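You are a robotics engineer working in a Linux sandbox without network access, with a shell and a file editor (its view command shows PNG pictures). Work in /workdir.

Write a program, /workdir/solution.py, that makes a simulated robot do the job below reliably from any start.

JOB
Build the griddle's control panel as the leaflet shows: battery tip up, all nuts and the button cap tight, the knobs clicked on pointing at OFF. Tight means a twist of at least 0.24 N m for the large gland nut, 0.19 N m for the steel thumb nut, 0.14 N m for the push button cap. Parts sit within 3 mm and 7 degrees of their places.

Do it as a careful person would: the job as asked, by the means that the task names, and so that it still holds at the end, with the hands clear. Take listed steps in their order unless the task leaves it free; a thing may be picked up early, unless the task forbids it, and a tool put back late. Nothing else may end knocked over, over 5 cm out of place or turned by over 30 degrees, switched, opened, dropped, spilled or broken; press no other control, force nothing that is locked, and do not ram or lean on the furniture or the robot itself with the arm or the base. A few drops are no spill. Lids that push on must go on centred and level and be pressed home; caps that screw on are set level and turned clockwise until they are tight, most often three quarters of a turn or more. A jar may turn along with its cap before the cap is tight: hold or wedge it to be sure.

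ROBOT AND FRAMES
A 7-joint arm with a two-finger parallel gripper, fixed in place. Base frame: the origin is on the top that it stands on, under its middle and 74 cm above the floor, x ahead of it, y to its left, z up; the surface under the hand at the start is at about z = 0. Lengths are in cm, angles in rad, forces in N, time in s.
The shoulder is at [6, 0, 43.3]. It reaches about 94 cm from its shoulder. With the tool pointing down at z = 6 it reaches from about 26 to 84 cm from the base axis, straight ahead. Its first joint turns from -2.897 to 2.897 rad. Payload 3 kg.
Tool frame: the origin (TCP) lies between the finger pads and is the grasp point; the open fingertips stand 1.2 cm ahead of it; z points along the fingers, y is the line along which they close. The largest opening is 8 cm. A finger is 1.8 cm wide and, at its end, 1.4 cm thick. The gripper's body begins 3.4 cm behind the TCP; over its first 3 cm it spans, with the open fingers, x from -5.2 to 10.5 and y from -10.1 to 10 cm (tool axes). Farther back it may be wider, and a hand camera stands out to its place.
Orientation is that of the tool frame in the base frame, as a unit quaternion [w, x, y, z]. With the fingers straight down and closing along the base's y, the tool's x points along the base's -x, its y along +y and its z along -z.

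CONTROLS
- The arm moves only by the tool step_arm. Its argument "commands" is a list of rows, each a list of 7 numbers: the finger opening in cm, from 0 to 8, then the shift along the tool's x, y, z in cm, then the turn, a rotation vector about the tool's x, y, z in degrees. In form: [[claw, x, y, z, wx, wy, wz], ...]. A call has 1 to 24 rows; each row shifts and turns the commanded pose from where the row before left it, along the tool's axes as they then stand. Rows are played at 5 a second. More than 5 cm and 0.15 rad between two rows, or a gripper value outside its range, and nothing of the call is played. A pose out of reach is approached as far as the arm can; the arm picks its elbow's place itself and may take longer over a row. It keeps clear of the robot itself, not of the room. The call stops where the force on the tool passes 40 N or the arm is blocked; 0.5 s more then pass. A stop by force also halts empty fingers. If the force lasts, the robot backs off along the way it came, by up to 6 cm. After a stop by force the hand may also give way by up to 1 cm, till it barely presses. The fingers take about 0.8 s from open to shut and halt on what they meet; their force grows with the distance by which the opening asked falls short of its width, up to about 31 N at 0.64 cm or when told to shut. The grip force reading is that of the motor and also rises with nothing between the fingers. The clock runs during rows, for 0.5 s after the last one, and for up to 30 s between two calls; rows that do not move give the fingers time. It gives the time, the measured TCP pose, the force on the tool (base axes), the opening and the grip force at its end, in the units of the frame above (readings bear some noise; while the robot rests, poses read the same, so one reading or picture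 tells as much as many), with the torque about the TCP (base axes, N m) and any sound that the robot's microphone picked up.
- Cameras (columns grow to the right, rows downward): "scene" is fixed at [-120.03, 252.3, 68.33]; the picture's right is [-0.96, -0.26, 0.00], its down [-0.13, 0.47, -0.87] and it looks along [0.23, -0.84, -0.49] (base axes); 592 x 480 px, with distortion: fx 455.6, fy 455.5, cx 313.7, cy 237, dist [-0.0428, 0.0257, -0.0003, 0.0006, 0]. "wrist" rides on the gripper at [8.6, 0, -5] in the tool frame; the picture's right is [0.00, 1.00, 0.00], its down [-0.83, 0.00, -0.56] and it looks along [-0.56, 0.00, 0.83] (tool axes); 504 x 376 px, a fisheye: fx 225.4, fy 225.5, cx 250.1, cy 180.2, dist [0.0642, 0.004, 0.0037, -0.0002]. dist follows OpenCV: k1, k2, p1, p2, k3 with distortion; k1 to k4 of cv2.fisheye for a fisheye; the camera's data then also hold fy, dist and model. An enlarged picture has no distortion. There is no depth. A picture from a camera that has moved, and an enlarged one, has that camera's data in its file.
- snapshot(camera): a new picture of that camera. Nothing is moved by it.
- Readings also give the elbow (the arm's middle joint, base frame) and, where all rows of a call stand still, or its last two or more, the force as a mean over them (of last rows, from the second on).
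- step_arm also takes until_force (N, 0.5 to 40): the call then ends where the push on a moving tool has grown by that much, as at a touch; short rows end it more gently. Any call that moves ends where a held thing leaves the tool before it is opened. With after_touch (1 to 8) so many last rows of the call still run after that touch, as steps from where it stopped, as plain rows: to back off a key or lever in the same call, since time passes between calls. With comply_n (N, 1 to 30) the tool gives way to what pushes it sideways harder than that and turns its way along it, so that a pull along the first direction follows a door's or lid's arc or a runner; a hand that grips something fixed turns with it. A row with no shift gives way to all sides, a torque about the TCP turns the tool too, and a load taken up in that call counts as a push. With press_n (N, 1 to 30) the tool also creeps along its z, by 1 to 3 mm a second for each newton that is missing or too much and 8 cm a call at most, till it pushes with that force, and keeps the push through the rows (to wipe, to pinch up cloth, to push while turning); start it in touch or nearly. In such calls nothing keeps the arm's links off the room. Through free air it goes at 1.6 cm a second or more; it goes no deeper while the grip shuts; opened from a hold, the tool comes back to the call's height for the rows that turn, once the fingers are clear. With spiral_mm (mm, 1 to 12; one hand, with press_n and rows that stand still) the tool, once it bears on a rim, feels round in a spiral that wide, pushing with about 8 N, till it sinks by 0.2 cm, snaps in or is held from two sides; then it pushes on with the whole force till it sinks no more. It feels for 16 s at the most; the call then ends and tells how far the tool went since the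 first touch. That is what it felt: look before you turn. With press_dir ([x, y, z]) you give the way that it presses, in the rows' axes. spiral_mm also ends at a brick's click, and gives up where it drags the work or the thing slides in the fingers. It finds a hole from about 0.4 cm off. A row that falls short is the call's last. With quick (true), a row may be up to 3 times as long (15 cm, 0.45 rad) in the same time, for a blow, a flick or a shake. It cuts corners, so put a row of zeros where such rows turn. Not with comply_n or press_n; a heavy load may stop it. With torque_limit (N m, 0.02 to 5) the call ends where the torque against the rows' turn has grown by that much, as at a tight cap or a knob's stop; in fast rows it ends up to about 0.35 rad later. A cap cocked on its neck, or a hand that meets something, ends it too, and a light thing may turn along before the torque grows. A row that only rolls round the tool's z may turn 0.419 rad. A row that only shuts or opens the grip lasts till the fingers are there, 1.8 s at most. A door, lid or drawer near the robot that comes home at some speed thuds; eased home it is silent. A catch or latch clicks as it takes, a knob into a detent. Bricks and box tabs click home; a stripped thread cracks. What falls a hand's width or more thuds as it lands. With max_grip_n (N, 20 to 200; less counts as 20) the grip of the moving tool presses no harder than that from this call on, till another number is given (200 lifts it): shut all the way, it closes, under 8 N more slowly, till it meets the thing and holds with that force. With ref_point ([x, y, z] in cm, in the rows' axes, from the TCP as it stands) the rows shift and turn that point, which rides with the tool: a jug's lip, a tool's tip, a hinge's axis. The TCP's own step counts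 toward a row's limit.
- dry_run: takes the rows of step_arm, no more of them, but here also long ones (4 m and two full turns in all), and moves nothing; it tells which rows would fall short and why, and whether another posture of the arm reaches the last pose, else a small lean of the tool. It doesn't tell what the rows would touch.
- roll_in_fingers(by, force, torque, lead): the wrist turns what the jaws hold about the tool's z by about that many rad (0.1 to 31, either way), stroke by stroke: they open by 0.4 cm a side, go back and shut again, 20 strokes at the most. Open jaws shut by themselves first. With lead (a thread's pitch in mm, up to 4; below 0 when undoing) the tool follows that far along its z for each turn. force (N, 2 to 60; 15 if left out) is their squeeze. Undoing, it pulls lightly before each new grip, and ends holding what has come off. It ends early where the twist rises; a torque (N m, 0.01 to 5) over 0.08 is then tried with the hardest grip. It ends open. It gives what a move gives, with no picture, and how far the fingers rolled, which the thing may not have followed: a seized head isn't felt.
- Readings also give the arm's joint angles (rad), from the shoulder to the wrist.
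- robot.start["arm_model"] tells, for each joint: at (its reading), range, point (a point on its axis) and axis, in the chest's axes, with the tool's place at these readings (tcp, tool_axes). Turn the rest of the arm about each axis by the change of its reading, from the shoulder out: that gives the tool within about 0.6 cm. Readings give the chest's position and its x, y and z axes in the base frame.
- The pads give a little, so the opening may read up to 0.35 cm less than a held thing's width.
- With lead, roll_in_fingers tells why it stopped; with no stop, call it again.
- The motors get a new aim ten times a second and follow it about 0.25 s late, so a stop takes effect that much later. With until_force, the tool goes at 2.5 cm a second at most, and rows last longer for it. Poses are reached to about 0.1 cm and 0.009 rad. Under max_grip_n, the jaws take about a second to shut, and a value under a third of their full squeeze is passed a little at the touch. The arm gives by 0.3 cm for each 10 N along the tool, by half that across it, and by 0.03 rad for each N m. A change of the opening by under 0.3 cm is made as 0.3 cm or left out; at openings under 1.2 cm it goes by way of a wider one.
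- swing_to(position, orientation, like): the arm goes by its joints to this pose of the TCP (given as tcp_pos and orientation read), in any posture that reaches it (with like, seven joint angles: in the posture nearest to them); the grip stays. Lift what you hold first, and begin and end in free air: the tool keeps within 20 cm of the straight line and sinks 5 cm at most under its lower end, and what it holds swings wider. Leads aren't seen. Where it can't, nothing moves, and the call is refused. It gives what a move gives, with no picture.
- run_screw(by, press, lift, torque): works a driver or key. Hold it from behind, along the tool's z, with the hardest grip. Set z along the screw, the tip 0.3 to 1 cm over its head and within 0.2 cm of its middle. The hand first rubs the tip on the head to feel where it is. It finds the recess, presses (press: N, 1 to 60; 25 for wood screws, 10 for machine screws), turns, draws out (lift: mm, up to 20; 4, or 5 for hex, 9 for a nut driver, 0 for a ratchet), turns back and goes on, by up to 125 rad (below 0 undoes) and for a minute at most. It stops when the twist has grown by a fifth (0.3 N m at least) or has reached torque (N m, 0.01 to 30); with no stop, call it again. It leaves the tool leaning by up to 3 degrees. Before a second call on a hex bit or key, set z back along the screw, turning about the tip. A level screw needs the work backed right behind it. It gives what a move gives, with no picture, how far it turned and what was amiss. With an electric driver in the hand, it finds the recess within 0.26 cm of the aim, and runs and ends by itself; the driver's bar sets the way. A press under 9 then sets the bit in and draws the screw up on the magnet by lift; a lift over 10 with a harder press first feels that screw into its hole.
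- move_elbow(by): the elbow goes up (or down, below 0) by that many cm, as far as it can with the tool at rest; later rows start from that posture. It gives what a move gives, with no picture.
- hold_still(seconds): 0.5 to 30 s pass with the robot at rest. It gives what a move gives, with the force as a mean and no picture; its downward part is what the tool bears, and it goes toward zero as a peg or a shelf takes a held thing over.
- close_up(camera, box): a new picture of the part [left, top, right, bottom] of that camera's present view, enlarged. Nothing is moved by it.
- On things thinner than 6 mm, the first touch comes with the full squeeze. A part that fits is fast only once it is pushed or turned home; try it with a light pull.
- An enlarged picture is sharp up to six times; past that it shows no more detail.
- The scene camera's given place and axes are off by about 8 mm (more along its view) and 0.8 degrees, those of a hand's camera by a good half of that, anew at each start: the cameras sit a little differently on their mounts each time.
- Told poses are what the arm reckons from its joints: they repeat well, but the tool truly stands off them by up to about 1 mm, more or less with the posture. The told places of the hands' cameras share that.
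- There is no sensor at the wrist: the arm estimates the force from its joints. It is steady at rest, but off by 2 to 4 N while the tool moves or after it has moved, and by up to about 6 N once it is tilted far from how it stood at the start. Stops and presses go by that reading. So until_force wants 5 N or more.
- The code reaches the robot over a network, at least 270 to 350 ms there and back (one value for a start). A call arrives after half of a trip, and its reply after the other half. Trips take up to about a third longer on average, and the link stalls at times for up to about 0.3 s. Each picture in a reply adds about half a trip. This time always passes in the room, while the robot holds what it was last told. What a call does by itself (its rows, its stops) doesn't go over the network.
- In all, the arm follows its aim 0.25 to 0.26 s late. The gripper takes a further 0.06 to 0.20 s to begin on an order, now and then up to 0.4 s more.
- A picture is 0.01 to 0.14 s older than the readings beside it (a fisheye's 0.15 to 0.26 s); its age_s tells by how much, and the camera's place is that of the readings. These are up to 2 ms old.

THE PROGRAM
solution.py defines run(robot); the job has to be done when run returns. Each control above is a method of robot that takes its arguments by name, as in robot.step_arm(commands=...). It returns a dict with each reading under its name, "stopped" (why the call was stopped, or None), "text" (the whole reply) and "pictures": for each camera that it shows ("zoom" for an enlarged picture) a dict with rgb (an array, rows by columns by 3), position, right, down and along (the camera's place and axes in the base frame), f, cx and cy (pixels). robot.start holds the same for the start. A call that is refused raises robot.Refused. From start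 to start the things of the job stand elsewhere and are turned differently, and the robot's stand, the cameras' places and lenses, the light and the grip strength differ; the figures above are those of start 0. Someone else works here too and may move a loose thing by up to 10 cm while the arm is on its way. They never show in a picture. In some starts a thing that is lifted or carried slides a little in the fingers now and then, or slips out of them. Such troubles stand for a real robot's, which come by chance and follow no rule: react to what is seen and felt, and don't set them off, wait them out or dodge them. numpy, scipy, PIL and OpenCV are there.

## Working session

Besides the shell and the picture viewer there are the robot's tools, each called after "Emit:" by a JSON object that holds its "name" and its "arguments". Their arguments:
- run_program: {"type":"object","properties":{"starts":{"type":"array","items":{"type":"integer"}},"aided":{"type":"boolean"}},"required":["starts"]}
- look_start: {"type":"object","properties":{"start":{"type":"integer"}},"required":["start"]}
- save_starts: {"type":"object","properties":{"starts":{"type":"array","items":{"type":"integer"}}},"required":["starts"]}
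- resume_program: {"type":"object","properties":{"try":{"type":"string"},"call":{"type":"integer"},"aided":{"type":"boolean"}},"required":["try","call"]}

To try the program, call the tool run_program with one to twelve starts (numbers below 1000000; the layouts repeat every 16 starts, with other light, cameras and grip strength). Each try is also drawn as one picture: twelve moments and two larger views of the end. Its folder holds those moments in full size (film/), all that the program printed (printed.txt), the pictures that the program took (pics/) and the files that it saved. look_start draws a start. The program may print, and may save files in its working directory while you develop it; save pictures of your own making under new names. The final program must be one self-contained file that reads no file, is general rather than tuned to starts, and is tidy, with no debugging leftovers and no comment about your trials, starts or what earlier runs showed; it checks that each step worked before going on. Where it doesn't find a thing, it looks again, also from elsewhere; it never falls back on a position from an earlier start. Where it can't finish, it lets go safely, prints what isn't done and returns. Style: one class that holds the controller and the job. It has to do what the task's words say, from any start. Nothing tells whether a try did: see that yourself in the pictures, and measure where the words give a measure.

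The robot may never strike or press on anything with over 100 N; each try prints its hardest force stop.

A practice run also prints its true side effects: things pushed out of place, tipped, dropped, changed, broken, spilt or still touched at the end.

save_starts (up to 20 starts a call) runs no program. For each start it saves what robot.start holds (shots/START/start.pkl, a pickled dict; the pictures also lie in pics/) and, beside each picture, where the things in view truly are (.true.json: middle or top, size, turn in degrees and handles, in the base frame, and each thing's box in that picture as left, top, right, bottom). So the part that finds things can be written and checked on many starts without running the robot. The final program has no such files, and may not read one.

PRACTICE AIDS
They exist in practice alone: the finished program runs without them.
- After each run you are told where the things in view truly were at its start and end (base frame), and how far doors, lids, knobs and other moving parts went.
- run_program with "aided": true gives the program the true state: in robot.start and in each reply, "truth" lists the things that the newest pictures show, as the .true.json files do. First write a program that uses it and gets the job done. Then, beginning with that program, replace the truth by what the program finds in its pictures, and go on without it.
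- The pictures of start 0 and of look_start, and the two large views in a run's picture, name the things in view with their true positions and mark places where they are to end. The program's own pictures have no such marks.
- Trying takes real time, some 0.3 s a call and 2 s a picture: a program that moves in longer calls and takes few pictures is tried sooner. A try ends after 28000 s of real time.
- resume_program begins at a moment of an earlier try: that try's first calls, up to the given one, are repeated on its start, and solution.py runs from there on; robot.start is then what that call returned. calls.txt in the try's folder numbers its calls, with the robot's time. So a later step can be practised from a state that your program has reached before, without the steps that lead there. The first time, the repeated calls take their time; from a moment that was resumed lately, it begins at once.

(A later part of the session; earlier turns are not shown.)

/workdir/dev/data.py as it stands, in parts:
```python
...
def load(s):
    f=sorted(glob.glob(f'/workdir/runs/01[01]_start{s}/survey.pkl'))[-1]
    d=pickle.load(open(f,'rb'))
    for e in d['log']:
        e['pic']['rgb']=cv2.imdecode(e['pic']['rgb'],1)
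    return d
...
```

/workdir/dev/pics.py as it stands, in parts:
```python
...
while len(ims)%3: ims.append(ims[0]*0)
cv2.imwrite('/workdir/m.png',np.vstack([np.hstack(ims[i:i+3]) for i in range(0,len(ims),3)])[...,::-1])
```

```bash
cd /workdir && n=$(grep -n "CHECKPOINT.*fascia" runs/038_start116/log.txt | head -1 | cut -d: -f1); sed -n "$n,$((n+125))p" runs/038_start116/log.txt | cut -c1-170
```

```text
CHECKPOINT 268 before fascia
> try_step ('fascia', 0.0) 
> check_panel
  #269 swing 48.6 3.4 19.7 [-0.1, 0.2, 0.2, 2.6, 1.2, 0.3, -0.9] 
  #270 swing 36.7 -2.5 25.0 [-0.1, -0.2, 0.0, 2.7, 0.0, 1.0, 0.0] 
     locate station v271 s0.70 30.10 -2.27 -0.00 d 0.06 -0.08 0.00 yaw -138.1 tilt 0.0
< check_panel True cpu 0.7 
> check_fascia 
  #272 swing 48.3 -18.0 23.1 [-0.4, 0.3, -0.0, 2.2, 0.0, 1.0, 0.0] 
     fit LEAFLET v274 s0.74 41.25 -24.25 -0.00 d 0.06 0.08 -0.00 yaw -136.8 tilt 0.0
     hunt FASCIA v273 s0.89 42.17 -15.43 0.00 d 0.15 0.13 0.00 yaw -135.4 tilt 0.0
     locate FASCIA v273 s0.89 42.17 -15.43 0.00 d 0.00 0.00 0.00 yaw -135.4 tilt 0.0
< check_fascia True cpu 1.4 
> take ('fascia', array([ 42.17, -15.43,   0.  ])) ('fascia', 0.0)
> drag ('fascia', array([ 42.17, -15.43,   0.  ]))
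  #275 swing 38.2 -25.3 20.2 [-0.9, 0.2, 0.4, 2.6, -1.1, 0.8, -0.5] 
  #276 swing 37.3 -15.6 11.2 [-1.6, 0.6, 0.8, 2.7, -2.3, 0.5, -0.9] 
     locate FASCIA v278 s0.94 42.23 -15.46 -0.00 d 0.07 -0.02 -0.00 yaw -135.3 tilt 0.0
  #279 t631 step until=7.0 16r c5.8 [0.11 -0.01 7.83 -0d] > 39.50 -17.91 4.07 F -1 0 1.0 Tz 0.21 w5.81  
  #280 t636 step until=6.0 23r c5.8 [-0.90 -0.02 2.07 -0d] > 39.45 -17.88 1.80 F -0 -0 1.7 Tz 0.16 w5.81  
  #281 t638 step 1r c5.8 [0.06 -0.00 -0.14 0d] > 39.48 -17.90 1.90 F 0 0 0.5 Tz 0.14 w5.81  
  #282 t641 step until=12.0 14r c5.8 [-3.78 -0.01 -1.60 0d] > 36.61 -15.06 1.95 F 1 -0 0.4 Tz -0.03 w5.81  
  #283 t643 step 6r c5.8 [0.80 -0.02 -9.71 -0d] > 34.45 -12.82 11.12 F -1 1 -1.3 Tz -0.03 w5.81  
< drag None cpu 25.5 
< take False cpu 25.6 
< try_step False cpu 27.7 
> try_step ('fascia', 0.0) 
> check_panel
  #284 swing 29.9 -18.4 21.1 [-0.9, -0.1, 0.6, 2.9, -1.1, 0.8, -0.3] 
  #285 swing 35.8 -5.9 25.0 [-0.2, -0.2, -0.0, 2.8, 0.2, 0.9, 0.2] 
     locate station v286 s0.71 30.09 -2.27 -0.00 d -0.01 0.00 -0.00 yaw -138.1 tilt 0.0
< check_panel True cpu 1.0 
> check_fascia 
  #287 swing 48.9 -14.4 23.1 [-0.2, 0.2, -0.0, 2.3, -0.2, 1.0, -0.3] 
     fit LEAFLET v289 s0.72 41.33 -24.27 -0.00 d 0.08 -0.02 -0.00 yaw -136.6 tilt 0.0
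     hunt FASCIA v288 s0.83 39.10 -7.80 -0.00 d -3.13 7.65 0.00 yaw -138.4 tilt 0.0
     locate FASCIA v288 s0.83 39.11 -7.81 -0.00 d 0.01 -0.01 -0.00 yaw -138.4 tilt 0.0
< check_fascia True cpu 1.5 
> take ('fascia', array([39.11, -7.81, -0.  ])) ('fascia', 0.0)
> drag ('fascia', array([39.11, -7.81, -0.  ]))
  #290 swing 38.5 -12.7 11.2 [-0.4, 0.4, -0.0, 2.6, 0.3, 0.6, 0.1] 
     locate FASCIA v292 s0.91 39.09 -7.82 -0.00 d -0.02 -0.01 -0.00 yaw -139.0 tilt 0.0
  #293 t683 step until=7.0 16r c5.8 [0.02 -0.05 7.78 0d] > 36.53 -10.37 4.01 F 0 -1 -0.1 Tz -0.02 w5.81  
  #294 t688 step until=6.0 22r c5.8 [-0.85 -0.02 2.00 0d] > 36.57 -10.36 2.21 F 0 -1 1.2 Tz 0.06 w5.83 STOP in row 22: the force on the tool changed by as much  
  #295 t690 step 1r c5.8 [0.06 -0.00 -0.14 0d] > 36.58 -10.37 2.36 F -1 0 0.5 Tz -0.03 w5.81  
  #296 t692 step until=12.0 11r c5.8 [-2.57 1.27 -1.08 0d] > 38.61 -11.23 2.44 F -2 -0 -0.6 Tz -0.21 w5.81 STOP in row 10: the force on the tool changed by as much  
  #297 t694 step 5r c5.8 [0.62 0.04 -9.28 0d] > 40.66 -13.53 11.14 F -2 -1 -1.7 Tz -0.21 w5.81  
< drag None cpu 20.9 
< take False cpu 21.0 
< try_step False cpu 23.5 
> try_step ('fascia', 0.0) 
> check_panel
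  #298 swing 35.8 -5.9 25.1 [-0.3, -0.2, 0.0, 2.8, 0.2, 0.9, 0.2] 
     locate station v299 s0.70 30.14 -2.23 -0.00 d 0.05 0.03 0.00 yaw -138.1 tilt 0.0
< check_panel True cpu 1.0 
> check_fascia 
  #300 swing 41.3 -14.2 23.0 [-0.4, 0.0, -0.1, 2.6, 0.4, 0.8, 0.5] 
     fit LEAFLET v302 s0.55 41.10 -24.23 -0.00 d -0.23 0.03 -0.00 yaw -136.7 tilt 0.0
     hunt FASCIA v301 s0.91 41.77 -8.06 -0.00 d 2.68 -0.24 0.00 yaw -139.5 tilt 0.0
     locate FASCIA v301 s0.91 40.75 -8.77 0.00 d -1.02 -0.71 0.00 yaw -138.7 tilt 0.0
< check_fascia True cpu 1.4 
> take ('fascia', array([40.75, -8.77,  0.  ])) ('fascia', 0.0)
  #303 swing 54.0 -17.9 19.3 [-0.1, 0.3, -0.3, 2.4, -1.1, 0.2, 1.0] 
  #304 swing 41.8 -7.8 11.3 [0.0, 0.6, -0.4, 2.3, -2.5, -0.4, 1.5] 
     locate FASCIA v306 s0.87 40.75 -8.72 -0.00 d -0.00 0.05 -0.00 yaw -138.7 tilt 0.0
  #307 t716 step until=7.0 16r c6.6 [-0.07 0.01 7.85 0d] > 41.85 -7.76 3.43 F 0 0 0.1 Tz 0.10 w6.60  
  #308 t718 step until=7.0 6r c6.6 [-0.04 -0.02 1.69 0d] > 41.94 -7.68 1.74 F -1 -1 0.6 Tz 0.09 w6.60  
  #309 t720 step 1r c0.0 [0.00 0.00 0.00 0d] > 41.94 -7.69 1.78 F -1 -0 -0.2 Tz 0.06 w5.59  
  #310 t722 step 6r c0.0 [0.08 -0.01 -9.91 0d] > 41.90 -7.76 11.65 F -0 0 -4.5 Tz -0.11 w5.59  
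< take True cpu 2.7 ('held', array([ 1.59, -0.03,  1.74]), array([-0.  ,  0.01, -1.  ]))
> line_up ('fascia', 0.0)
  #311 swing 39.3 -10.1 15.1 [0.0, 0.5, -0.5, 2.3, -2.6, -0.4, 1.5] 
> look_at_held
     locate FASCIA v313 s0.45 38.17 -11.11 13.20 d 0.01 0.03 -0.09 yaw -138.1 tilt 0.3
     fit FASCIA v313 s0.75 38.17 -11.10 13.22 d 0.00 0.01 0.01 yaw -138.0 tilt 0.4
< look_at_held True cpu 0.5 ('held', array([ 1.56, -0.01,  1.81]), array([ 0.  ,  0.01, -1.  ]))
> look_at_place ('fascia', 0.0)
     locate station v315 s0.76 24.82 -7.10 -0.00 d 0.04 -0.07 0.00 yaw -0.0 tilt 0.0
< look_at_place True cpu 0.3 ('held', array([ 1.56, -0.01,  1.81]), array([ 0.  ,  0.01, -1.  ]))
< line_up  cpu 0.8 ('held', array([ 1.56, -0.01,  1.81]), array([ 0.  ,  0.01, -1.  ]))
> insert ('fascia', 0.0) 
  #316 t729 step 3r c0.0 [0.04 11.88 0.11 0d] > 31.40 -1.33 15.04 F -0 -0 -2.2 Tz 0.02 w5.59  
  #317 t731 step 2r c0.0 [-0.02 0.06 4.71 0d] > 31.29 -1.16 10.28 F -1 -1 -2.7 Tz -0.02 w5.59  
  #318 t732 step 1r c0.0 [0.03 -0.13 -0.06 -0d] > 31.38 -1.35 10.36 F -1 1 -3.3 Tz -0.12 w5.59  
  #319 t736 step until=7.0 15r c0.0 [0.00 -0.01 3.54 0d] > 31.33 -1.27 7.10 F -2 0 -2.2 Tz 0.02 w5.59 STOP in row 15: the force on the tool changed by as much  
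< insert True cpu 0.0 ('held', array([ 1.56, -0.01,  1.81]), array([ 0.  ,  0.01, -1.  ]))
  #320 t738 step 1r c6.6 [0.00 0.00 0.00 0d] > 31.34 -1.27 7.10 F -1 -0 0.8 Tz 0.12 w6.60  
  #321 t739 step 2r c6.6 [-0.00 0.01 -5.00 0d] > 31.32 -1.33 12.14 F -2 0 -0.7 Tz -0.10 w6.60  
> finish ('fascia', 0.0)
> look_at_fitted ('fascia', 0.0)
     locate FASCIA v322 s0.80 30.22 -2.31 5.29 d 0.04 -0.01 0.01 yaw -138.1 tilt 0.3
< look_at_fitted  cpu 0.2 
< finish True cpu 0.2 
< try_step True cpu 6.1 
CHECKPOINT 322 before thumb nut
> try_step ('thumb nut', -13.5) 
  #323 swing 34.2 -30.8 19.2 [-0.6, 0.2, -0.2, 2.6, -1.1, 0.4, 0.6] 
  #324 swing 15.8 -34.3 26.9 [-1.2, -0.1, -0.1, 2.6, 0.0, 1.0, 0.0] 
     locate TRAY v325 s0.86 13.73 -28.19 -0.00 d 0.01 -0.25 -0.00 yaw -135.0 tilt 0.0
     spot CAP v325 s0.88 3.06 -26.26 0.40 d 0.00 0.00 0.00 yaw -0.0 tilt 0.0
     spot BEZEL v325 s0.95 21.14 -24.40 0.40 d 0.00 0.00 0.00 yaw 0.0 tilt 0.0
     spot BEZEL v325 s0.92 9.34 -28.39 0.40 d 0.00 0.00 0.00 yaw 0.0 tilt 0.0
     spot BEZEL v325 s0.59 22.93 -30.99 0.40 d 0.00 0.00 0.00 yaw 0.0 tilt 0.0
     spot BEZEL v325 s0.57 14.72 -36.22 0.40 d 0.00 0.00 0.00 yaw -0.0 tilt 0.0
     spot THUMB_NUT v325 s0.98 16.26 -27.01 0.40 d 0.00 0.00 0.00 yaw -0.0 tilt 0.0
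     spot THUMB_NUT v325 s0.91 14.28 -16.41 0.40 d 0.00 0.00 0.00 yaw -0.0 tilt 0.0
     spot KNOB v325 s0.83 14.33 -36.32 0.40 d 0.00 0.00 0.00 yaw 0.0 tilt 0.0
     spot KNOB v325 s0.81 22.87 -30.65 0.40 d 0.00 0.00 0.00 yaw -0.0 tilt 0.0
   stock: button cap [  3.1 -26.3   0.4]; bezel [ 21.1 -24.4   0.4]; bezel [  9.3 -28.4   0.4]; thumb nut [ 16.3 -27.    0.4]; thumb nut [ 14.3 -16.4   0.4]; knob [ 14.3 
> take ('thumb nut', array([ 14.28, -16.41,   0.4 ])) ('thumb nut', -13.5)
  #326 swing 12.5 -22.6 11.2 [-1.4, 0.4, -0.1, 2.7, 0.4, 0.8, 0.0] 
     locate THUMB_NUT v328 s0.80 14.19 -16.35 0.40 d -0.09 0.06 0.00 yaw -0.0 tilt 0.0
  #329 t758 step until=7.0 18r c3.3 [0.05 -0.02 8.88 -0d] > 14.06 -16.90 4.71 F 0 -1 2.6 Tz -0.16 w3.29  
  #330 t760 step until=7.0 6r c3.3 [-1.06 -0.04 1.33 0d] > 14.05 -16.71 3.04 F -2 -2 2.9 Tz -0.22 w3.29  
  #331 t761 step 1r c0.0 [0.00 0.00 0.00 0d] > 14.05 -16.72 3.05 F -2 -2 3.2 Tz -0.22 w2.18  
  #332 t763 step 6r c0.0 [1.65 0.01 -10.73 -0d] > 12.51 -22.69 12.10 F -0 -1 0.7 Tz -0.34 w2.18  
< take True cpu 1.8 ('held', array([-1.5 ,  0.03,  2.18]), array([ 0.68, -0.  , -0.74]))
> line_up ('thumb nut', -13.5)
< line_up None cpu 0.0 ('held', array([-1.5 ,  0.03,  2.18]), array([ 0.68, -0.  , -0.74]))
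> put_down
  #333 t771 swin  > 36.78 -14.50 14.55 F -2 -3 -1.2 Tz -0.42 w0.00 STOP  thing left the tool; the commanded pose is now the  {'heard': 'thud'}
  #334 t773 hold secon=1.0 > 36.75 -14.61 14.51 F -2 -2 -2.0 Tz -0.37 w0.00  
SLIP at [ 36.79 -14.48  14.52]
  #335 t775 step 1r c3.3 [0.00 0.00 0.00 0d] > 36.75 -14.61 14.51 F -2 -2 -2.1 Tz -0.37 w3.31  
> try_step ('thumb nut', -13.5) 
  #336 swing 15.9 -34.6 27.0 [-1.1, -0.1, -0.1, 2.6, -0.0, 1.0, 0.0] 
```

```bash
cd /workdir && sed -n 1,100p src/g_hand.py; sed -n 187,270p src/g_hand.py; cat runs/037_start116/pics/383_zoom.json
```

```text
    # ------------------------------------------------------------------ taking a part

    def lower(self, pos, rot=None, step=0.3, force=7.0):
        """Moves slowly to a pose; tells whether it got there without a touch."""
        return self.move(pos, rot, step, until_force=force)

    def rise(self):
        """Goes straight up till the hand and its load are over the panel and the loose parts."""
        for _ in range(4):
            heights = np.arange(0.0, 20.0, 0.5)
            rooms = self.air_rooms(self.pos + heights[:, None] * UP, self.rot)[:2].min(0)
            need = heights[np.argmax(rooms > 0.5)]
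            if need == 0.0 or self.move(self.pos + need * UP, step=2.5):
                return

    @staticmethod
    def opening_for(part):
        return 2 * part.radius + 1.0

    def approach(self, pos, rot):
        """The poses from free air to just over a pose, and down; empty fingers go in along themselves."""
        over, way = pos + 1.7 * UP, -rot[:, 2] if self.held is None else UP
        back = over + way * max(CLUTTER_TOP + 2.4 - over[2], 2.0) / way[2]
        while back[2] < 25.0 and self.air_room(back, rot) < 0.5:
            back = back + way
        return [(back, rot), (over, rot), (pos, rot)]

    def missed_at(self, pos, rot):
        """Whether the hand has lately had no luck at much the same pose."""
        return any(np.linalg.norm(pos - place) < 0.8 and np.linalg.norm(rot - axes) < 0.25
                   for place, axes in self.misses[-6:])

    def clear_approaches(self, ends, width, solids):
        """Those of (cost, position, axes) that the hand can get to, as (cost, poses)."""
        pos, rots = (np.array([end[k] for end in ends]) for k in (1, 2))
        for (cost, *end), room in zip(ends, self.hand_room(pos, rots, width, solids)):
            if room < 0.05 or self.missed_at(*end):
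                continue
            poses = self.approach(*end)
            path = np.linspace(poses[1][0], poses[0][0], 5)
            room = min(room, self.hand_room(path, end[1], width, solids).min())
            if self.held is not None:
                room = min(room, self.clearance(path, end[1], self.load_points(), solids).min())
            if room > 0.05:
                yield cost + 4.0 * max(0.6 - room, 0.0), poses

    @staticmethod
    def upright_holds(thing):
        """Tool poses round a standing part, as (cost, position, axes), in groups from the plainest on."""
        part = thing.part
        count = 2 if part is FASCIA_PART else 16 if part is KNOB_PART else 24
        turns = np.linspace(0, 2 * np.pi, count, endpoint=False)
        for leans, shifts in FASCIA_GRASPS if part is FASCIA_PART else GRASPS:
            ends = []
            for (rank, grip), lean, shift, turn in product(enumerate(part.grips), leans, shifts, turns):
                yaw = heading(thing.rot[:, 0]) + turn
                rot = tool_down(yaw, lean)
                pos = thing.pos + rot_z(yaw) @ (shift, 0, 0) - 0.6 * rot[:, 2] * FLAT
                pos = pos + (grip - 1.2 + 1.2 * np.cos(lean) + 0.9 * abs(np.sin(lean))) * UP
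                on_corners = abs(np.sin(4 * turn)) if part is KNOB_PART else 0.0
                ends.append((0.7 * rank + 0.3 * abs(shift) + 1.5 * on_corners, pos, rot))
            yield ends

    def odd_holds(self, thing, closings, solids):
        """Tool poses round a part that close along given lines; the less upright they end, the dearer."""
        part, axis, ends = thing.part, thing.rot[:, 2], []
        for closing, lean in product(closings, np.arange(-0.9, 0.61, 0.15)):
            down, endways = unit(closing[2] * closing - UP), abs(axis @ closing) > 0.7
            level = np.c_[np.cross(closing, down), closing, down]
            rot, long = level @ rot_y(-lean), 3.2 if part in SLENDER and not endways else 1.0
            middle = thing.pos + (part.height / 2 if endways else part.waist) * axis
            offsets = grid((0.7, 0.0, 0.0), 0.35) + np.arange(0.0, 1.55, 0.125)[:, None, None] * -UP
            offsets = offsets.reshape(-1, 3)
            costs, offsets = np.abs(offsets).sum(1) + 2.0 * abs(closing[2]), offsets * (long, 1, 1) @ level.T
            band = np.arange(-0.45 * long, 0.46 * long, 0.15)[:, None] * (down if endways else axis)
            band = (band - endways * min(0.35 * part.radius, 0.3) * down - offsets[:, None]) @ rot
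            bites = np.sum((np.abs(band[..., 0]) < 0.85) & (np.abs(band[..., 2] - 0.25) < 0.88), axis=1)
            costs, offsets = (costs + 0.15 * np.maximum(7 - bites, 0))[bites > 2], offsets[bites > 2]
            width = self.span(self.in_hand(thing, middle, rot)) + 0.7
            costs[self.hand_room(middle + offsets, rot, width, solids) < 0.12] = np.inf
            if np.isfinite(costs.min()):
                pos = middle + offsets[costs.argmin()]
                release = self.best_release(self.in_hand(thing, pos, rot))[0]
                ends.append((6.0 * release + costs.min(), pos, rot))
        return ends

    def holds(self, thing, solids):
        """Groups of tool poses round a part with the opening that they need, from the plainest on."""
        part, axis = thing.part, thing.rot[:, 2]
        for ends in self.upright_holds(thing) if self.stands(thing) else ():
            yield ends, self.opening_for(part)
        if part is not FASCIA_PART:
            level = unit(np.cross(axis, UP) + (1e-6, 0, 0))
            across = turned_by(np.arange(24)[:, None] * np.pi / 12 * axis) @ level
            for low, high in ((0.0, 0.1), (0.1, 0.4)):
                closings = [way for way in across if low <= abs(way[2]) < high]
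                yield self.odd_holds(thing, closings, solids), 2 * part.radius + 0.7
            if abs(axis[2]) < 0.4:
                yield self.odd_holds(thing, (axis, -axis), solids), min(part.height + 0.7, 8.0)
    def ways_out(self, thing, solids):
        """Shifts along the floor that give the hand more room round a part, as (cost, shift)."""
        part, axis = thing.part, thing.rot[:, 2]
        if part is FASCIA_PART:
            yaw, girth, ample = heading(thing.rot[:, 0]), 0.0, 1.0
            shifts, lowest = grid((1.5, 6.0, 0), 0.25) * (2, 1, 0) @ rot_z(yaw).T, 0.6
            core = thing.pos * FLAT + box_points((-15.15, -2.8, 0.8), (15.15, 2.8, 1.4), 0.7) @ rot_z(yaw).T
            hands = [(thing.pos * FLAT + rot_z(yaw) @ (x, 0.0, 1.8), tool_down(yaw + turn))
                     for turn, x in product((0.0, np.pi), (-3.0, 0.0, 3.0))]
        else:
            shifts, girth, ample = grid((8.0, 8.0, 0), 1.0) @ self.panel.rot.T, part.radius, 0.5
            lowest = (thing.pos + self.skin(part) @ thing.rot.T)[:, 2].min()
            core = thing.pos + np.linspace(0.3, part.height - 0.3, 7)[:, None] * axis
            hands = [(thing.pos + part.waist * axis + 0.7 * UP, tool_down(heading(axis) + turn))
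                     for turn in np.arange(0, 2 * np.pi, np.pi / (3 if abs(axis[2]) > 0.9 else 1))]
        walls = [solid for solid in solids if solid.centre[2] + solid.half[2] > lowest + 0.5]
        room = np.max([self.hand_room(pos + shifts, rot, self.opening_for(part), walls)
                       for pos, rot in hands], axis=0)
        gaps = np.array([self.clearance(share * shifts, LEVEL, core, walls) - girth
                         for share in np.linspace(0.2, 1.0, 6)])
        lengths = np.linalg.norm(shifts, axis=1)
        worth = np.minimum(room, ample) + np.minimum(gaps[-1], 0.6) + 3.0 * np.minimum(gaps.min(0), ample / 2)
        worth += 0.015 * self.variety * shifts @ self.dice.normal(size=3) - 0.025 / ample * lengths
        best = {}
        for k in np.argsort(-worth):
            if worth[k] > worth[lengths.argmin()]:
                way = round(2.5 * heading(shifts[k])), lengths[k] // 3.0
                best.setdefault(way, (8.0 * (worth.max() - worth[k]), shifts[k] + 0.6 * unit(shifts[k])))
        return list(best.values())[:20]

    def touches(self, thing):
        """Tool poses with the fingertips in the fascia's valve holes or on top of another part."""
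        part = thing.part
        if part is FASCIA_PART:
            points = [(0.0, thing.pos + thing.rot @ (np.mean(VALVES), 0.0, 0.85))]
            hands = [(-5.0 * abs(lean), tool_down(heading(thing.rot[:, 1]) + turn, lean))
                     for turn, lean in product((0.0, np.pi), (-0.4, 0.4, -0.25, 0.25))]
        else:
            skin = thing.pos + self.skin(part) @ thing.rot.T
            top = skin[skin[:, 2] > skin[:, 2].max() - 0.1].mean(0)
            beside = 0.9 * rot_z(np.arange(5) * 1.26)[:, 0]
            if part in SLENDER:
                top = middle_of(thing) + part.radius * UP
                beside = np.outer((-0.3, -0.15, 0.15, 0.3), part.height * thing.rot[:, 2])
            points = [(0.0, top)] + [(1.0, top + offset) for offset in beside]
            hands = [(4.0 * abs(lean), tool_down(yaw, lean))
                     for yaw, lean in product(np.arange(16) * np.pi / 8, (0.0, -0.3, 0.3, -0.6))]
        ends = []
        for (off, point), (cost, rot) in product(points, hands):
            tips = FINGER_TIP * abs(rot[2, 2]) + 0.9 * abs(rot[2, 0])
            ends.append((off + cost + self.variety * self.dice.random(),
                         point - 0.5 * rot[:, 2] * FLAT + tips * UP, rot))
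        return sorted(ends, key=lambda end: end[0])

    def drag(self, thing):
        """Draws a part that the fingers cannot get round to where there is more room."""
        solids, by_holes, options = self.obstacles(but=thing), thing.part is FASCIA_PART, []
        width, shifts = np.ptp(VALVES) - 1.4 if by_holes else 0.0, self.ways_out(thing, solids)
        for cost, poses in islice(self.clear_approaches(self.touches(thing), width, solids), 30):
            pos, rot = poses[-1]
            for loss, shift in shifts:
                if self.hand_room(np.linspace(pos, pos + shift, 6)[1:], rot, width, solids).min() > 0.15:
                    pushing = by_holes and rot[:, 2] @ shift > 0
                    options.append((cost + loss + 4.0 * pushing, poses + [(pos + shift, rot)]))
                    break
        poses = self.go_to_best(options)
        seen = poses and self.look_closely(thing)
        if not seen or np.linalg.norm(seen.pos - thing.pos) > 0.6:
            return
        back, over, pos, end = (pos + seen.pos - thing.pos for pos, _ in poses)
        rot, self.claw = (seen.rot @ thing.rot.T if by_holes else LEVEL) @ poses[0][1], width
        self.misses.append((pos, rot))
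        if self.lower(over, rot, 0.5):
            self.lower(pos - 0.5 * UP, rot, 0.1, 6.0)
            if by_holes:
                self.move(self.pos + 0.15 * UP)
            self.lower(self.pos + end - pos, force=12.0)
        moved = (self.pos - over) * FLAT
        self.play(self.rows([(over + moved + 0.3 * UP, rot), (back + moved, rot)], 2.0))
        self.rise()
        if not by_holes:
            self.forget(seen)
            self.lose_track(thing.part, end)

{"position": [30.24, -15.44, 20.1], "right": [-0.6673, 0.7447, -0.0016], "down": [0.616, 0.5532, 0.5608], "along": [0.4186, 0.3732, -0.8279], "f": 414.7, "cx": 224.8, "cy": 331.5, "age_s": 0.211}
```

```bash
cd /workdir && ls runs/038_start116/pics | grep png | sed -n 76,86p | tr '\n' ' '; python - <<'E'
import cv2, numpy as np, glob, json
d='runs/037_start116/pics/'
all37=sorted(glob.glob(d+'*.png'),key=lambda f:int(f.split('/')[-1].split('_')[0]))
k=[i for i,f in enumerate(all37) if '383_' in f][0]
for f in all37[k-1:k+24]:
    j=json.load(open(f[:-4]+'.json')); print(f.split('/')[-1], j['position'], j['along'], j['f'], j['cx'], j['cy'])
all38=sorted(glob.glob('runs/038_start116/pics/*.png'),key=lambda f:int(f.split('/')[-1].split('_')[0]))
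for f in all38[k-3:k+5]:
    j=json.load(open(f[:-4]+'.json')); print(f.split('/')[-1], j['position'], j['along'], j['f'], j['cx'], j['cy'])
E
```

```text
350_zoom.png 352_zoom.png 353_wrist.png 357_zoom.png 365_zoom.png 366_zoom.png 367_zoom.png 374_zoom.png 377_zoom.png 380_zoom.png 390_zoom.png 375_zoom.png [29.69, -18.74, 16.2] [0.4366, 0.3564, -0.8261] 418.2 243.1 267.5
383_zoom.png [30.24, -15.44, 20.1] [0.4186, 0.3732, -0.8279] 414.7 224.8 331.5
384_zoom.png [30.24, -15.45, 20.1] [0.4187, 0.3732, -0.8279] 1140.9 235.9 -734.5
385_zoom.png [30.24, -15.44, 20.1] [0.4187, 0.3732, -0.8278] 829.0 -444.2 634.7
397_zoom.png [31.65, -16.93, 20.12] [0.415, 0.3771, -0.828] 417.6 226.0 330.5
398_zoom.png [31.65, -16.93, 20.12] [0.4149, 0.3771, -0.828] 1143.6 242.6 -728.3
399_zoom.png [31.65, -16.93, 20.12] [0.4149, 0.3771, -0.828] 823.2 -563.8 625.4
412_zoom.png [31.52, -17.01, 20.11] [0.419, 0.3803, -0.8245] 425.8 225.8 321.2
413_zoom.png [31.52, -17.01, 20.11] [0.4189, 0.3803, -0.8245] 1159.1 239.1 -745.0
414_zoom.png [31.52, -17.01, 20.11] [0.4189, 0.3803, -0.8245] 829.7 -563.3 627.2
426_zoom.png [31.47, -17.13, 20.09] [0.4185, 0.382, -0.824] 429.8 227.1 316.6
427_zoom.png [31.47, -17.13, 20.09] [0.4186, 0.382, -0.824] 1159.1 239.1 -745.0
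428_zoom.png [31.47, -17.13, 20.09] [0.4186, 0.382, -0.824] 840.9 -570.0 611.1
441_zoom.png [31.4, -17.12, 20.1] [0.4205, 0.3779, -0.825] 429.8 227.1 316.6
442_zoom.png [31.39, -17.12, 20.1] [0.4204, 0.3779, -0.825] 1159.1 239.1 -741.6
443_zoom.png [31.39, -17.12, 20.1] [0.4204, 0.3779, -0.825] 834.9 -566.4 619.0
455_zoom.png [30.04, -15.59, 20.1] [0.4204, 0.3814, -0.8234] 429.8 227.1 316.6
456_zoom.png [30.04, -15.59, 20.1] [0.4203, 0.3814, -0.8234] 1162.0 239.0 -739.0
457_zoom.png [30.04, -15.59, 20.1] [0.4203, 0.3814, -0.8234] 860.1 -451.1 630.6
470_zoom.png [31.43, -17.14, 20.04] [0.4228, 0.3827, -0.8214] 429.8 227.1 315.3
471_zoom.png [31.43, -17.14, 20.05] [0.4228, 0.3828, -0.8213] 1159.1 239.1 -741.6
472_zoom.png [31.43, -17.14, 20.04] [0.4228, 0.3828, -0.8213] 835.6 -571.8 610.0
483_zoom.png [31.39, -17.01, 19.98] [0.4283, 0.3824, -0.8187] 416.3 227.2 326.6
484_zoom.png [31.39, -17.01, 19.98] [0.4283, 0.3824, -0.8187] 1163.5 239.3 -728.7
485_zoom.png [31.39, -17.01, 19.98] [0.4283, 0.3824, -0.8187] 815.3 -563.7 626.0
357_zoom.png [35.45, -13.49, 16.23] [0.4247, 0.3739, -0.8246] 389.9 245.8 299.7
365_zoom.png [32.93, -15.86, 20.09] [0.4164, 0.3855, -0.8234] 337.1 229.8 399.4
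366_zoom.png [32.93, -15.86, 20.09] [0.4164, 0.3855, -0.8234] 1081.8 234.1 -638.2
367_zoom.png [32.93, -15.86, 20.09] [0.4164, 0.3855, -0.8234] 705.8 -507.6 695.5
374_zoom.png [24.95, -7.08, 17.11] [0.416, 0.3777, -0.8271] 298.2 244.2 237.8
377_zoom.png [14.25, -28.56, 34.92] [0.0528, -0.1881, -0.9807] 409.6 252.1 341.7
380_zoom.png [13.33, -19.86, 20.71] [0.0389, 0.1497, -0.9879] 1471.2 225.4 249.9
390_zoom.png [14.35, -28.86, 34.98] [0.0483, -0.1853, -0.9815] 412.5 250.8 340.8
```

```bash
cd /workdir && cat > /tmp/mont.py <<'E'
import cv2, numpy as np, sys
ims=[]
for f in sys.argv[1:]:
    r,n=f.split(':'); im=cv2.imread('/workdir/runs/%s/pics/%s.png'%(r.replace('-','_start'),n)); im=np.clip((im/255)**0.7*255,0,255).astype(np.uint8)
    im=cv2.resize(im,(400,int(400*im.shape[0]/im.shape[1])),interpolation=cv2.INTER_AREA); im=np.pad(im,((0,max(0,400-im.shape[0])),(0,0),(0,0)))[:400]
    cv2.putText(im,f,(4,14),0,0.5,(0,255,255),1); ims.append(im)
while len(ims)%4: ims.append(ims[0]*0)
cv2.imwrite('/workdir/m.png',np.vstack([np.hstack(ims[i:i+4]) for i in range(0,len(ims),4)]))
E
python /tmp/mont.py 037-116:375_zoom 037-116:383_zoom 037-116:384_zoom 037-116:385_zoom 038-116:357_zoom 038-116:365_zoom 038-116:366_zoom 038-116:367_zoom 037-116:371_wrist 037-116:426_zoom 037-116:427_zoom 037-116:428_zoom; sed -n 1,230p src/d_vision.py | grep -n "def " ; sed -n '/def zoom/,/return/p' src/d_vision.py
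```

```text
4:    def told_view(self, picture):
15:    def view_at(self, pos, rot):
22:    def view_from(self, picture):
27:    def project(view, points):
36:    def in_sight(self, view, points):
51:    def sample(image, pixels):
59:    def slopes(image, blur):
63:    def edge_field(self, image, blur):
73:    def material(profile):
79:    def outline(self, shape, eye, spacing):
107:    def trace(self, view, shape, pos, rot, gap):
116:    def scores(self, views, shape, pos, rot, offsets, blur, gap=5.0, masked=True):
132:    def score(self, views, shape, pos, rot):
135:    def nearest_edges(self, view, pixels, normals, reach):
150:    def fit(self, views, shape, pos, rot, slack):
175:    def locate(self, view, shape, pos, rot, reach, slack):
184:    def hunt(self, views, shape, middle, reach, yaws, cell=0.5):
226:    def on_floor(self, place):
```

View /workdir/m.png

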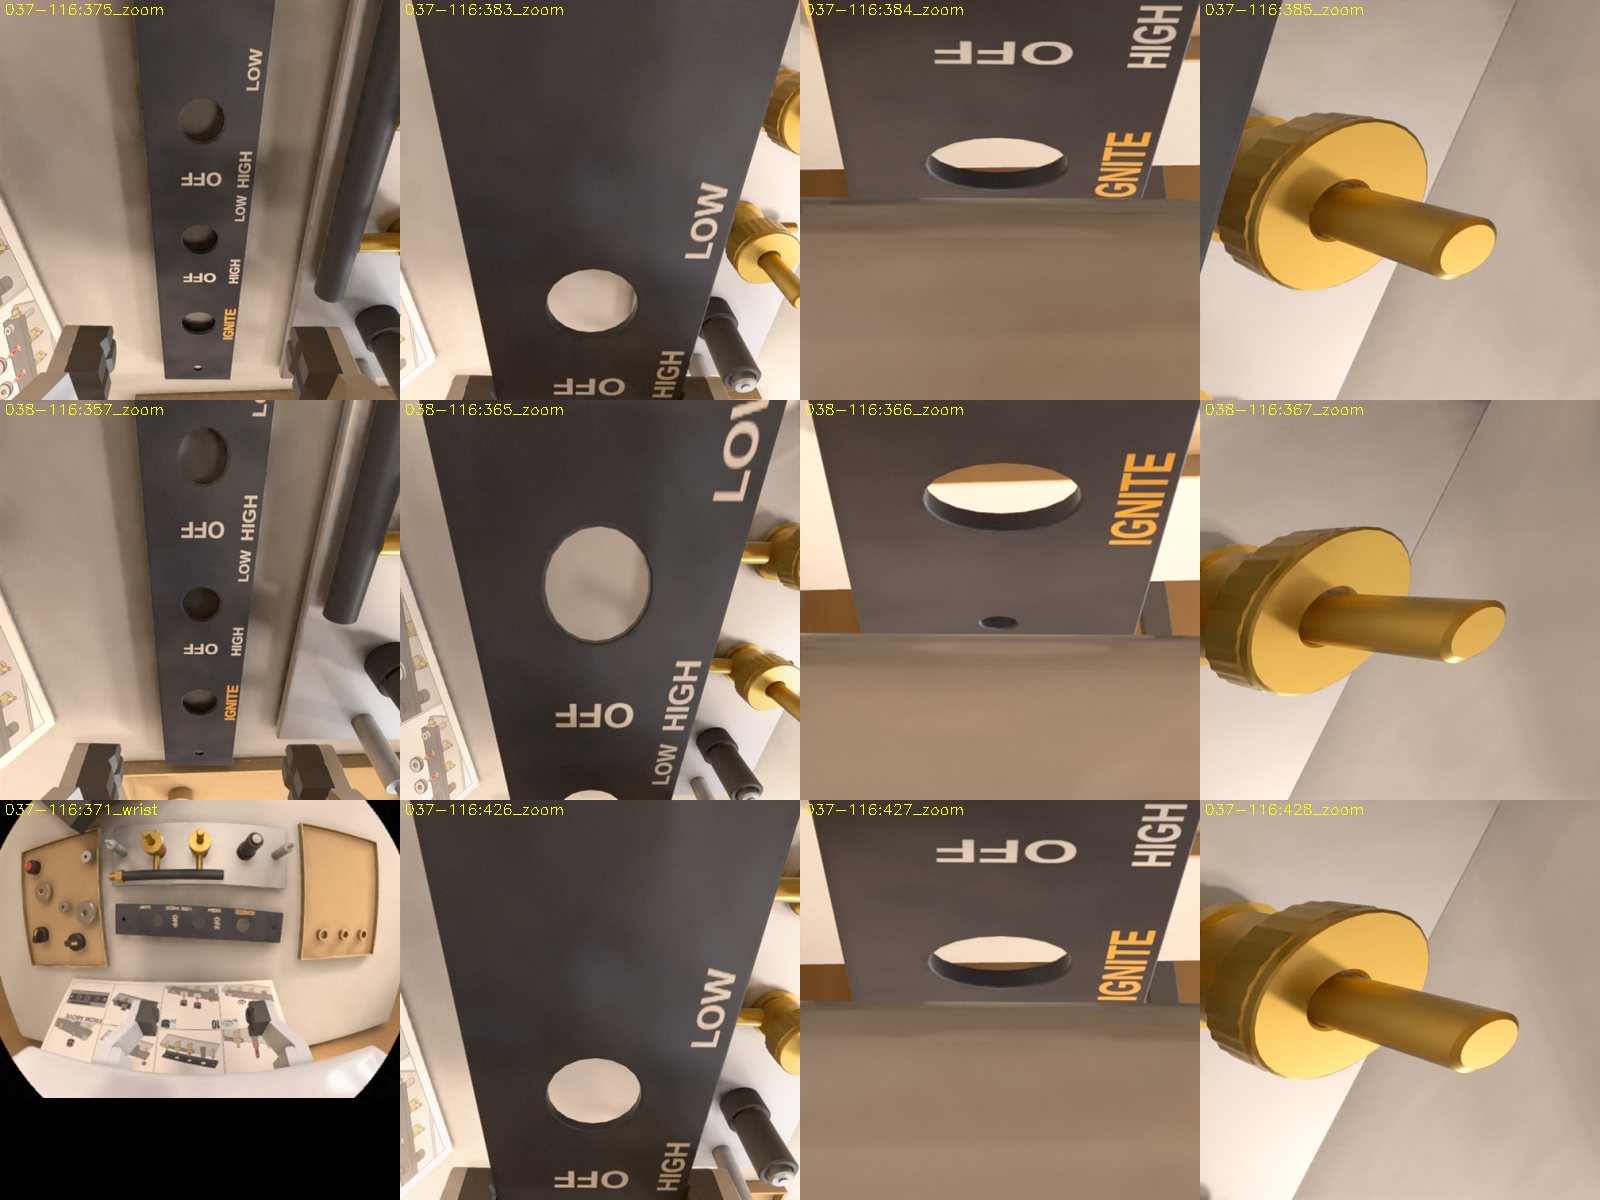

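```bash
cd /workdir && sed -n 105,225p src/d_vision.py; sed -n '/def check_fascia/,/def check_tray/p' src/f_look.py | head -60; sed -n '/def find(/,/^$/p' src/f_look.py src/f_search.py; sed -n '/def look_at_fitted/,$p' src/g_hand.py; cat dev/st.py
```

```text
        return points[shown], tangents[shown]

    def trace(self, view, shape, pos, rot, gap):
        """The outline of a thing in a view, a point every gap pixels: points and their normals."""
        eye = view.pos
        spacing = gap * np.linalg.norm(eye - pos) / view.focal[0]
        points, tangents = self.outline(shape, (eye - pos) @ rot, spacing)
        points, tangents = pos + points @ rot.T, tangents @ rot.T
        along = unit(self.project(view, points + 0.01 * tangents) - self.project(view, points))
        return points, along[:, ::-1] * (1, -1)

    def scores(self, views, shape, pos, rot, offsets, blur, gap=5.0, masked=True):
        """How well the pictures' edges follow a thing's outline, for each offset of the thing."""
        total, share = np.zeros(len(offsets)), 0.0
        for view in views:
            if blur not in view.fields:
                view.fields[blur] = self.edge_field(view.log, blur)
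            points, normals = self.trace(view, shape, pos, rot, gap)
            seen = self.in_sight(view, points) | (not masked)
            if not seen.any():
                continue
            x, y = normals[seen].T
            field = self.sample(view.fields[blur], self.project(view, points[seen] + offsets[:, None]))
            total += (field[..., 0] @ (x * x - y * y) + field[..., 1] @ (2 * x * y)) / len(seen)
            share += seen.mean()
        return total / max(share, 0.6)

    def score(self, views, shape, pos, rot):
        return self.scores(views, shape, pos, rot, np.zeros((1, 3)), 1.0, 2.5)[0]

    def nearest_edges(self, view, pixels, normals, reach):
        """How far along its normal each pixel lies from an edge, and how distinct that edge is."""
        if "slopes" not in view.fields:
            view.fields["slopes"] = self.slopes(view.log, 1.0)
        steps = np.arange(-reach - 0.25, reach + 0.3, 0.25)
        places = pixels[:, None] + steps[:, None] * normals[:, None]
        gx, gy = (self.sample(slope, places) for slope in view.fields["slopes"])
        x, y = normals[:, None, :1], normals[:, None, 1:]
        across, along = np.linalg.norm(gx * x + gy * y, axis=-1), np.linalg.norm(gy * x - gx * y, axis=-1)
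        peak = across[:, 1:-1]
        is_edge = (peak >= across[:, :-2]) & (peak > across[:, 2:]) & (peak > 2 * along[:, 1:-1])
        distinct = is_edge * peak / (peak + FAINT_EDGE)
        best = (distinct * np.exp(-0.5 * (steps[1:-1] / reach) ** 2)).argmax(1)
        return steps[1:-1][best], distinct[np.arange(len(best)), best]

    def fit(self, views, shape, pos, rot, slack):
        """Draws a thing's pose onto the edges; slack tells its freedom along and about its axes."""
        change = np.zeros(6)
        for reach in (3.0, 3.0, 2.5, 2.0, 2.0):
            here, axes = pos + rot @ change[:3], rot @ turned_by(change[3:])
            normal, pull, count = np.zeros((6, 6)), np.zeros(6), 0
            for view in views:
                points, normals = self.trace(view, shape, here, axes, 3.0)
                seen = self.in_sight(view, points)
                points, normals = points[seen], normals[seen]
                if not seen.any():
                    continue
                pixels = self.project(view, points)
                miss, distinct = self.nearest_edges(view, pixels, normals, reach)
                moves = [*rot.T, *(np.cross(axis, points - here) for axis in rot.T)]
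                slope = np.array([((self.project(view, points + 1e-3 * move) - pixels) * normals).sum(1)
                                  for move in moves]) / 1e-3
                weight = distinct ** 2 / (1 + (2.5 * miss / reach) ** 2)
                normal, pull = normal + slope * weight @ slope.T, pull + slope @ (weight * miss)
                count += len(points)
            prior = (1 + count / 60) / (np.array(slack) + 1e-6) ** 2
            change += np.linalg.solve(normal + np.diag(prior), pull - prior * change)
        pos, rot = pos + rot @ change[:3], rot @ turned_by(change[3:])
        return Sighting(pos, rot, self.score(views, shape, pos, rot))

    def locate(self, view, shape, pos, rot, reach, slack):
        """Finds a thing within a reach of where it is expected, along its own axes."""
        pixel = np.linalg.norm(view.pos - pos) / view.focal[0]
        blur = float(np.clip(round(max(reach) / pixel / 25), 2, 4))
        for blur, reach in ((blur, reach), (1.0, np.minimum(reach, 2 * blur * pixel))):
            offsets = grid(reach, 1.3 * blur * pixel) @ rot.T
            pos = pos + offsets[self.scores([view], shape, pos, rot, offsets, blur).argmax()]
        return self.fit([view], shape, pos, rot, slack)

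    def hunt(self, views, shape, middle, reach, yaws, cell=0.5):
        """The best pose for a large thing on the table, by its level edges."""
        points, tangents = self.outline(shape, np.array([0.0, 0.0, 500.0]), 1.0)
        level = np.abs(tangents[:, 2]) < 0.1
        points, tangents = points[level], tangents[level]
        margin, half = int(np.hypot(*points[:, :2].T).max() / cell) + 2, int(reach / cell)
        size = 2 * (margin + half) + 1
        plane = (grid((margin + half + 0.5, margin + half + 0.5, 0), 1) * cell + middle * FLAT)
        plane = plane.reshape(size, size, 3)
        fields = {}
        for z in np.unique(points[:, 2].round()):
            height = points[points[:, 2].round() == z, 2].mean()
            total, seen = np.zeros((size, size, 2), np.float32), np.zeros((size, size, 1), np.float32)
            for view in views:
                shown = self.in_sight(view, plane + height * UP)[..., None]
                smooth = cv2.GaussianBlur(view.log, (0, 0), 0.8)
                top_view = self.sample(smooth, self.project(view, plane + height * UP))
                total, seen = total + shown * self.edge_field(top_view, 1.0), seen + shown
            fields[z] = np.moveaxis(total / np.maximum(seen, 1), 2, 0).copy()
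        best, best_yaw = np.full((2 * half + 1,) * 2, -np.inf, np.float32), np.zeros((2 * half + 1,) * 2)
        for yaw in yaws:
            total = np.zeros_like(best)
            for point, tangent in zip(points @ rot_z(yaw).T, tangents @ rot_z(yaw).T):
                column, row = np.round(point[:2] / cell).astype(int) + margin
                field = fields[point[2].round()][:, row:row + len(best), column:column + len(best)]
                doubled = 2 * heading(tangent)
                total -= float(np.cos(doubled)) * field[0] + float(np.sin(doubled)) * field[1]
            best_yaw[total > best] = yaw
            best = np.maximum(best, total)
        found = []
        for _ in range(5):
            row, column = np.unravel_index(best.argmax(), best.shape)
            pos, rot = plane[row + margin, column + margin], rot_z(best_yaw[row, column])
            offsets = grid((2.5, 0, 0), 0.25) @ rot.T
            pos = pos + offsets[self.scores(views, shape, pos, rot, offsets, 1.0).argmax()]
            pos, rot, _ = self.fit(views, shape, pos, rot, (3, 3, 0, 0, 0, 0.2))
            marks = [self.locate(view, shape, pos, rot, (1.5, 1.5, 0), (1, 1, 0, 0, 0, 0.03)).score
                     for view in views if self.in_sight(view, pos[None])[0]]
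            found.append(Sighting(pos, rot, np.mean(sorted(marks)[-2:] or [0.0])))
            cv2.circle(best, (int(column), int(row)), 6, -np.inf, -1)
        return max(found, key=lambda sighting: sighting.score)

    def check_fascia(self, place):
        """Looks for the loose fascia round a place; tells whether it lies there with its face up."""
        if not self.go_look(place * FLAT, 32.0):
            return False
        view = self.zoom(place * FLAT, 20.0)
        self.check_leaflet([self.snapshot()])
        seen = self.hunt([view], FASCIA, place, 12, np.radians(np.arange(0, 360, 3)))
        word = np.array([IGNITER, -2.15, 1.4]) + grid((1.7, 0.35, 0), 0.1)
        ways = [seen.rot, seen.rot @ rot_z(np.pi)]
        red = [np.mean(self.sample(view.log, self.project(view, seen.pos + word @ way.T)) @ (1, 0, -1))
               for way in ways]
        seen = self.locate(view, FASCIA, seen.pos, ways[np.argmax(red)], (0.8, 0.3, 0), (1, 1, 0, 0, 0, 0.05))
        if FASCIA_PART in self.tumbled:
            seen = self.lie_of_fascia(view, seen)
        found = seen.score > FASCIA_PART.least_score and np.ptp(red) > 0.1
        if found:
            self.loose = [thing for thing in self.loose if thing.part is not FASCIA_PART]
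            self.loose.append(Loose(FASCIA_PART, seen.pos, seen.rot))
        return found
    def find(self, part):
        """Looks for the loose parts of a kind, from other sides and all over the table if need be."""
        index = int(part in TRAY_PARTS[1])
        first = self.slips[-1:] + [thing.pos for thing in self.loose if thing.part is part is FASCIA_PART]
        first += [self.trays[index].pos] * (part is not FASCIA_PART)
        places = [self.panel.pos + self.panel.rot @ (x, y, 0.0)
                  for x, y in product((-44.0, -22.0, 0.0, 22.0, 44.0), (10.0, -14.0))]
        places.sort(key=lambda place: np.linalg.norm(place - (first + [self.panel.pos])[0]))
        if part is FASCIA_PART:
            for place in first + places:
                if self.check_fascia(place):
                    break
        else:
            for aside in VIEWPOINTS:
                if aside is VIEWPOINTS[0] or any(self.missing(other) > 0 for other in TRAY_PARTS[index]
                                                 if other not in self.tumbled):
                    self.check_tray(index, aside)
            looks = [(first[0], aside) for aside in VIEWPOINTS[:3]]
            for place, aside in looks + [(place, VIEWPOINTS[0]) for place in first[1:] + places]:
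                for _ in range(self.missing(part)):
                    if not self.check_spot(place, part, aside):
                        break
        self.slips = []
        known = [thing for thing in self.loose if thing.part is part]
        if not known:
            raise Failure(f"no {part.name} was found")
        return sorted(known, key=lambda thing: np.linalg.norm(thing.pos - self.panel.pos))

    def look_at_fitted(self, step):
        """How the camera shows a part that is on its place, however high; None if it does not."""
        place = self.on_panel(step.x, step.seat)
        if step.part is FASCIA_PART:
            view = self.zoom(place + 1.4 * UP, 10.0)
            seen = self.locate(view, FASCIA, place, self.panel.rot, (0.2, 0.2, 0.6),
                               (0.2, 0.2, 0.3, 0, 0.02, 0.01))
        else:
            view = self.zoom(place + (step.part.height - 0.8) * UP, 3.5)
            station = self.station(step.x)
            shape = Shape(placed(step.part.shape, 0.0, 0.0, step.seat), (), station.floor, station.turned)
            seen = self.locate(view, shape, self.on_panel(step.x, 0.4), LEVEL, (0.0, 0.0, 0.9),
                               (0.1, 0.1, 0.3, 0, 0, 0))
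            seen = seen._replace(pos=seen.pos + step.seat * UP)
        return self.as_loose(view, step.part, seen) if seen.score > 0.33 else None
import sys,pickle,glob
sys.path.insert(0,'/workdir/dev')
_s=''.join(open(f).read() for f in sorted(glob.glob('/workdir/src/[a-y]_*.py')))+'\nRESUME=None\nTRACED=[]\n'+open('/workdir/dev/harness.py').read()
open('/tmp/stsrc.py','w').write(_s); exec(compile(_s,'/tmp/stsrc.py','exec'))
from data import mont
def restore(run,n=None):
    f='/workdir/runs/%s/v%03d.pkl'%(run,n) if n else sorted(glob.glob('/workdir/runs/%s/v*.pkl'%run))[-1]
    e=pickle.load(open(f,'rb')); a=Dev.__new__(Dev); a.robot=NoRobot(); a.restore(e['state'])
    p=e['pic']; p['rgb']=cv2.imdecode(p['rgb'],1); a.v=a.view_from(p); a.truth=e['truth']
    return a
def overlay(a,v,items,k=1,gamma=0.7):
    im=cv2.resize(np.clip((v.rgb/255)**gamma*255,0,255).astype(np.uint8),None,fx=k,fy=k,interpolation=cv2.INTER_CUBIC)
    for sh,s in items:
        P,_=a.trace(v,sh,s[0],s[1],6/k); ok=a.in_sight(v,P); U=(a.project(v,P)+0.5)*k-0.5
        for u,o in zip(U,ok):
            if np.abs(u).max()<5000: cv2.circle(im,tuple(np.round(u).astype(int).tolist()),1,(0,255,0) if o else (255,0,255),-1)
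    return im
```

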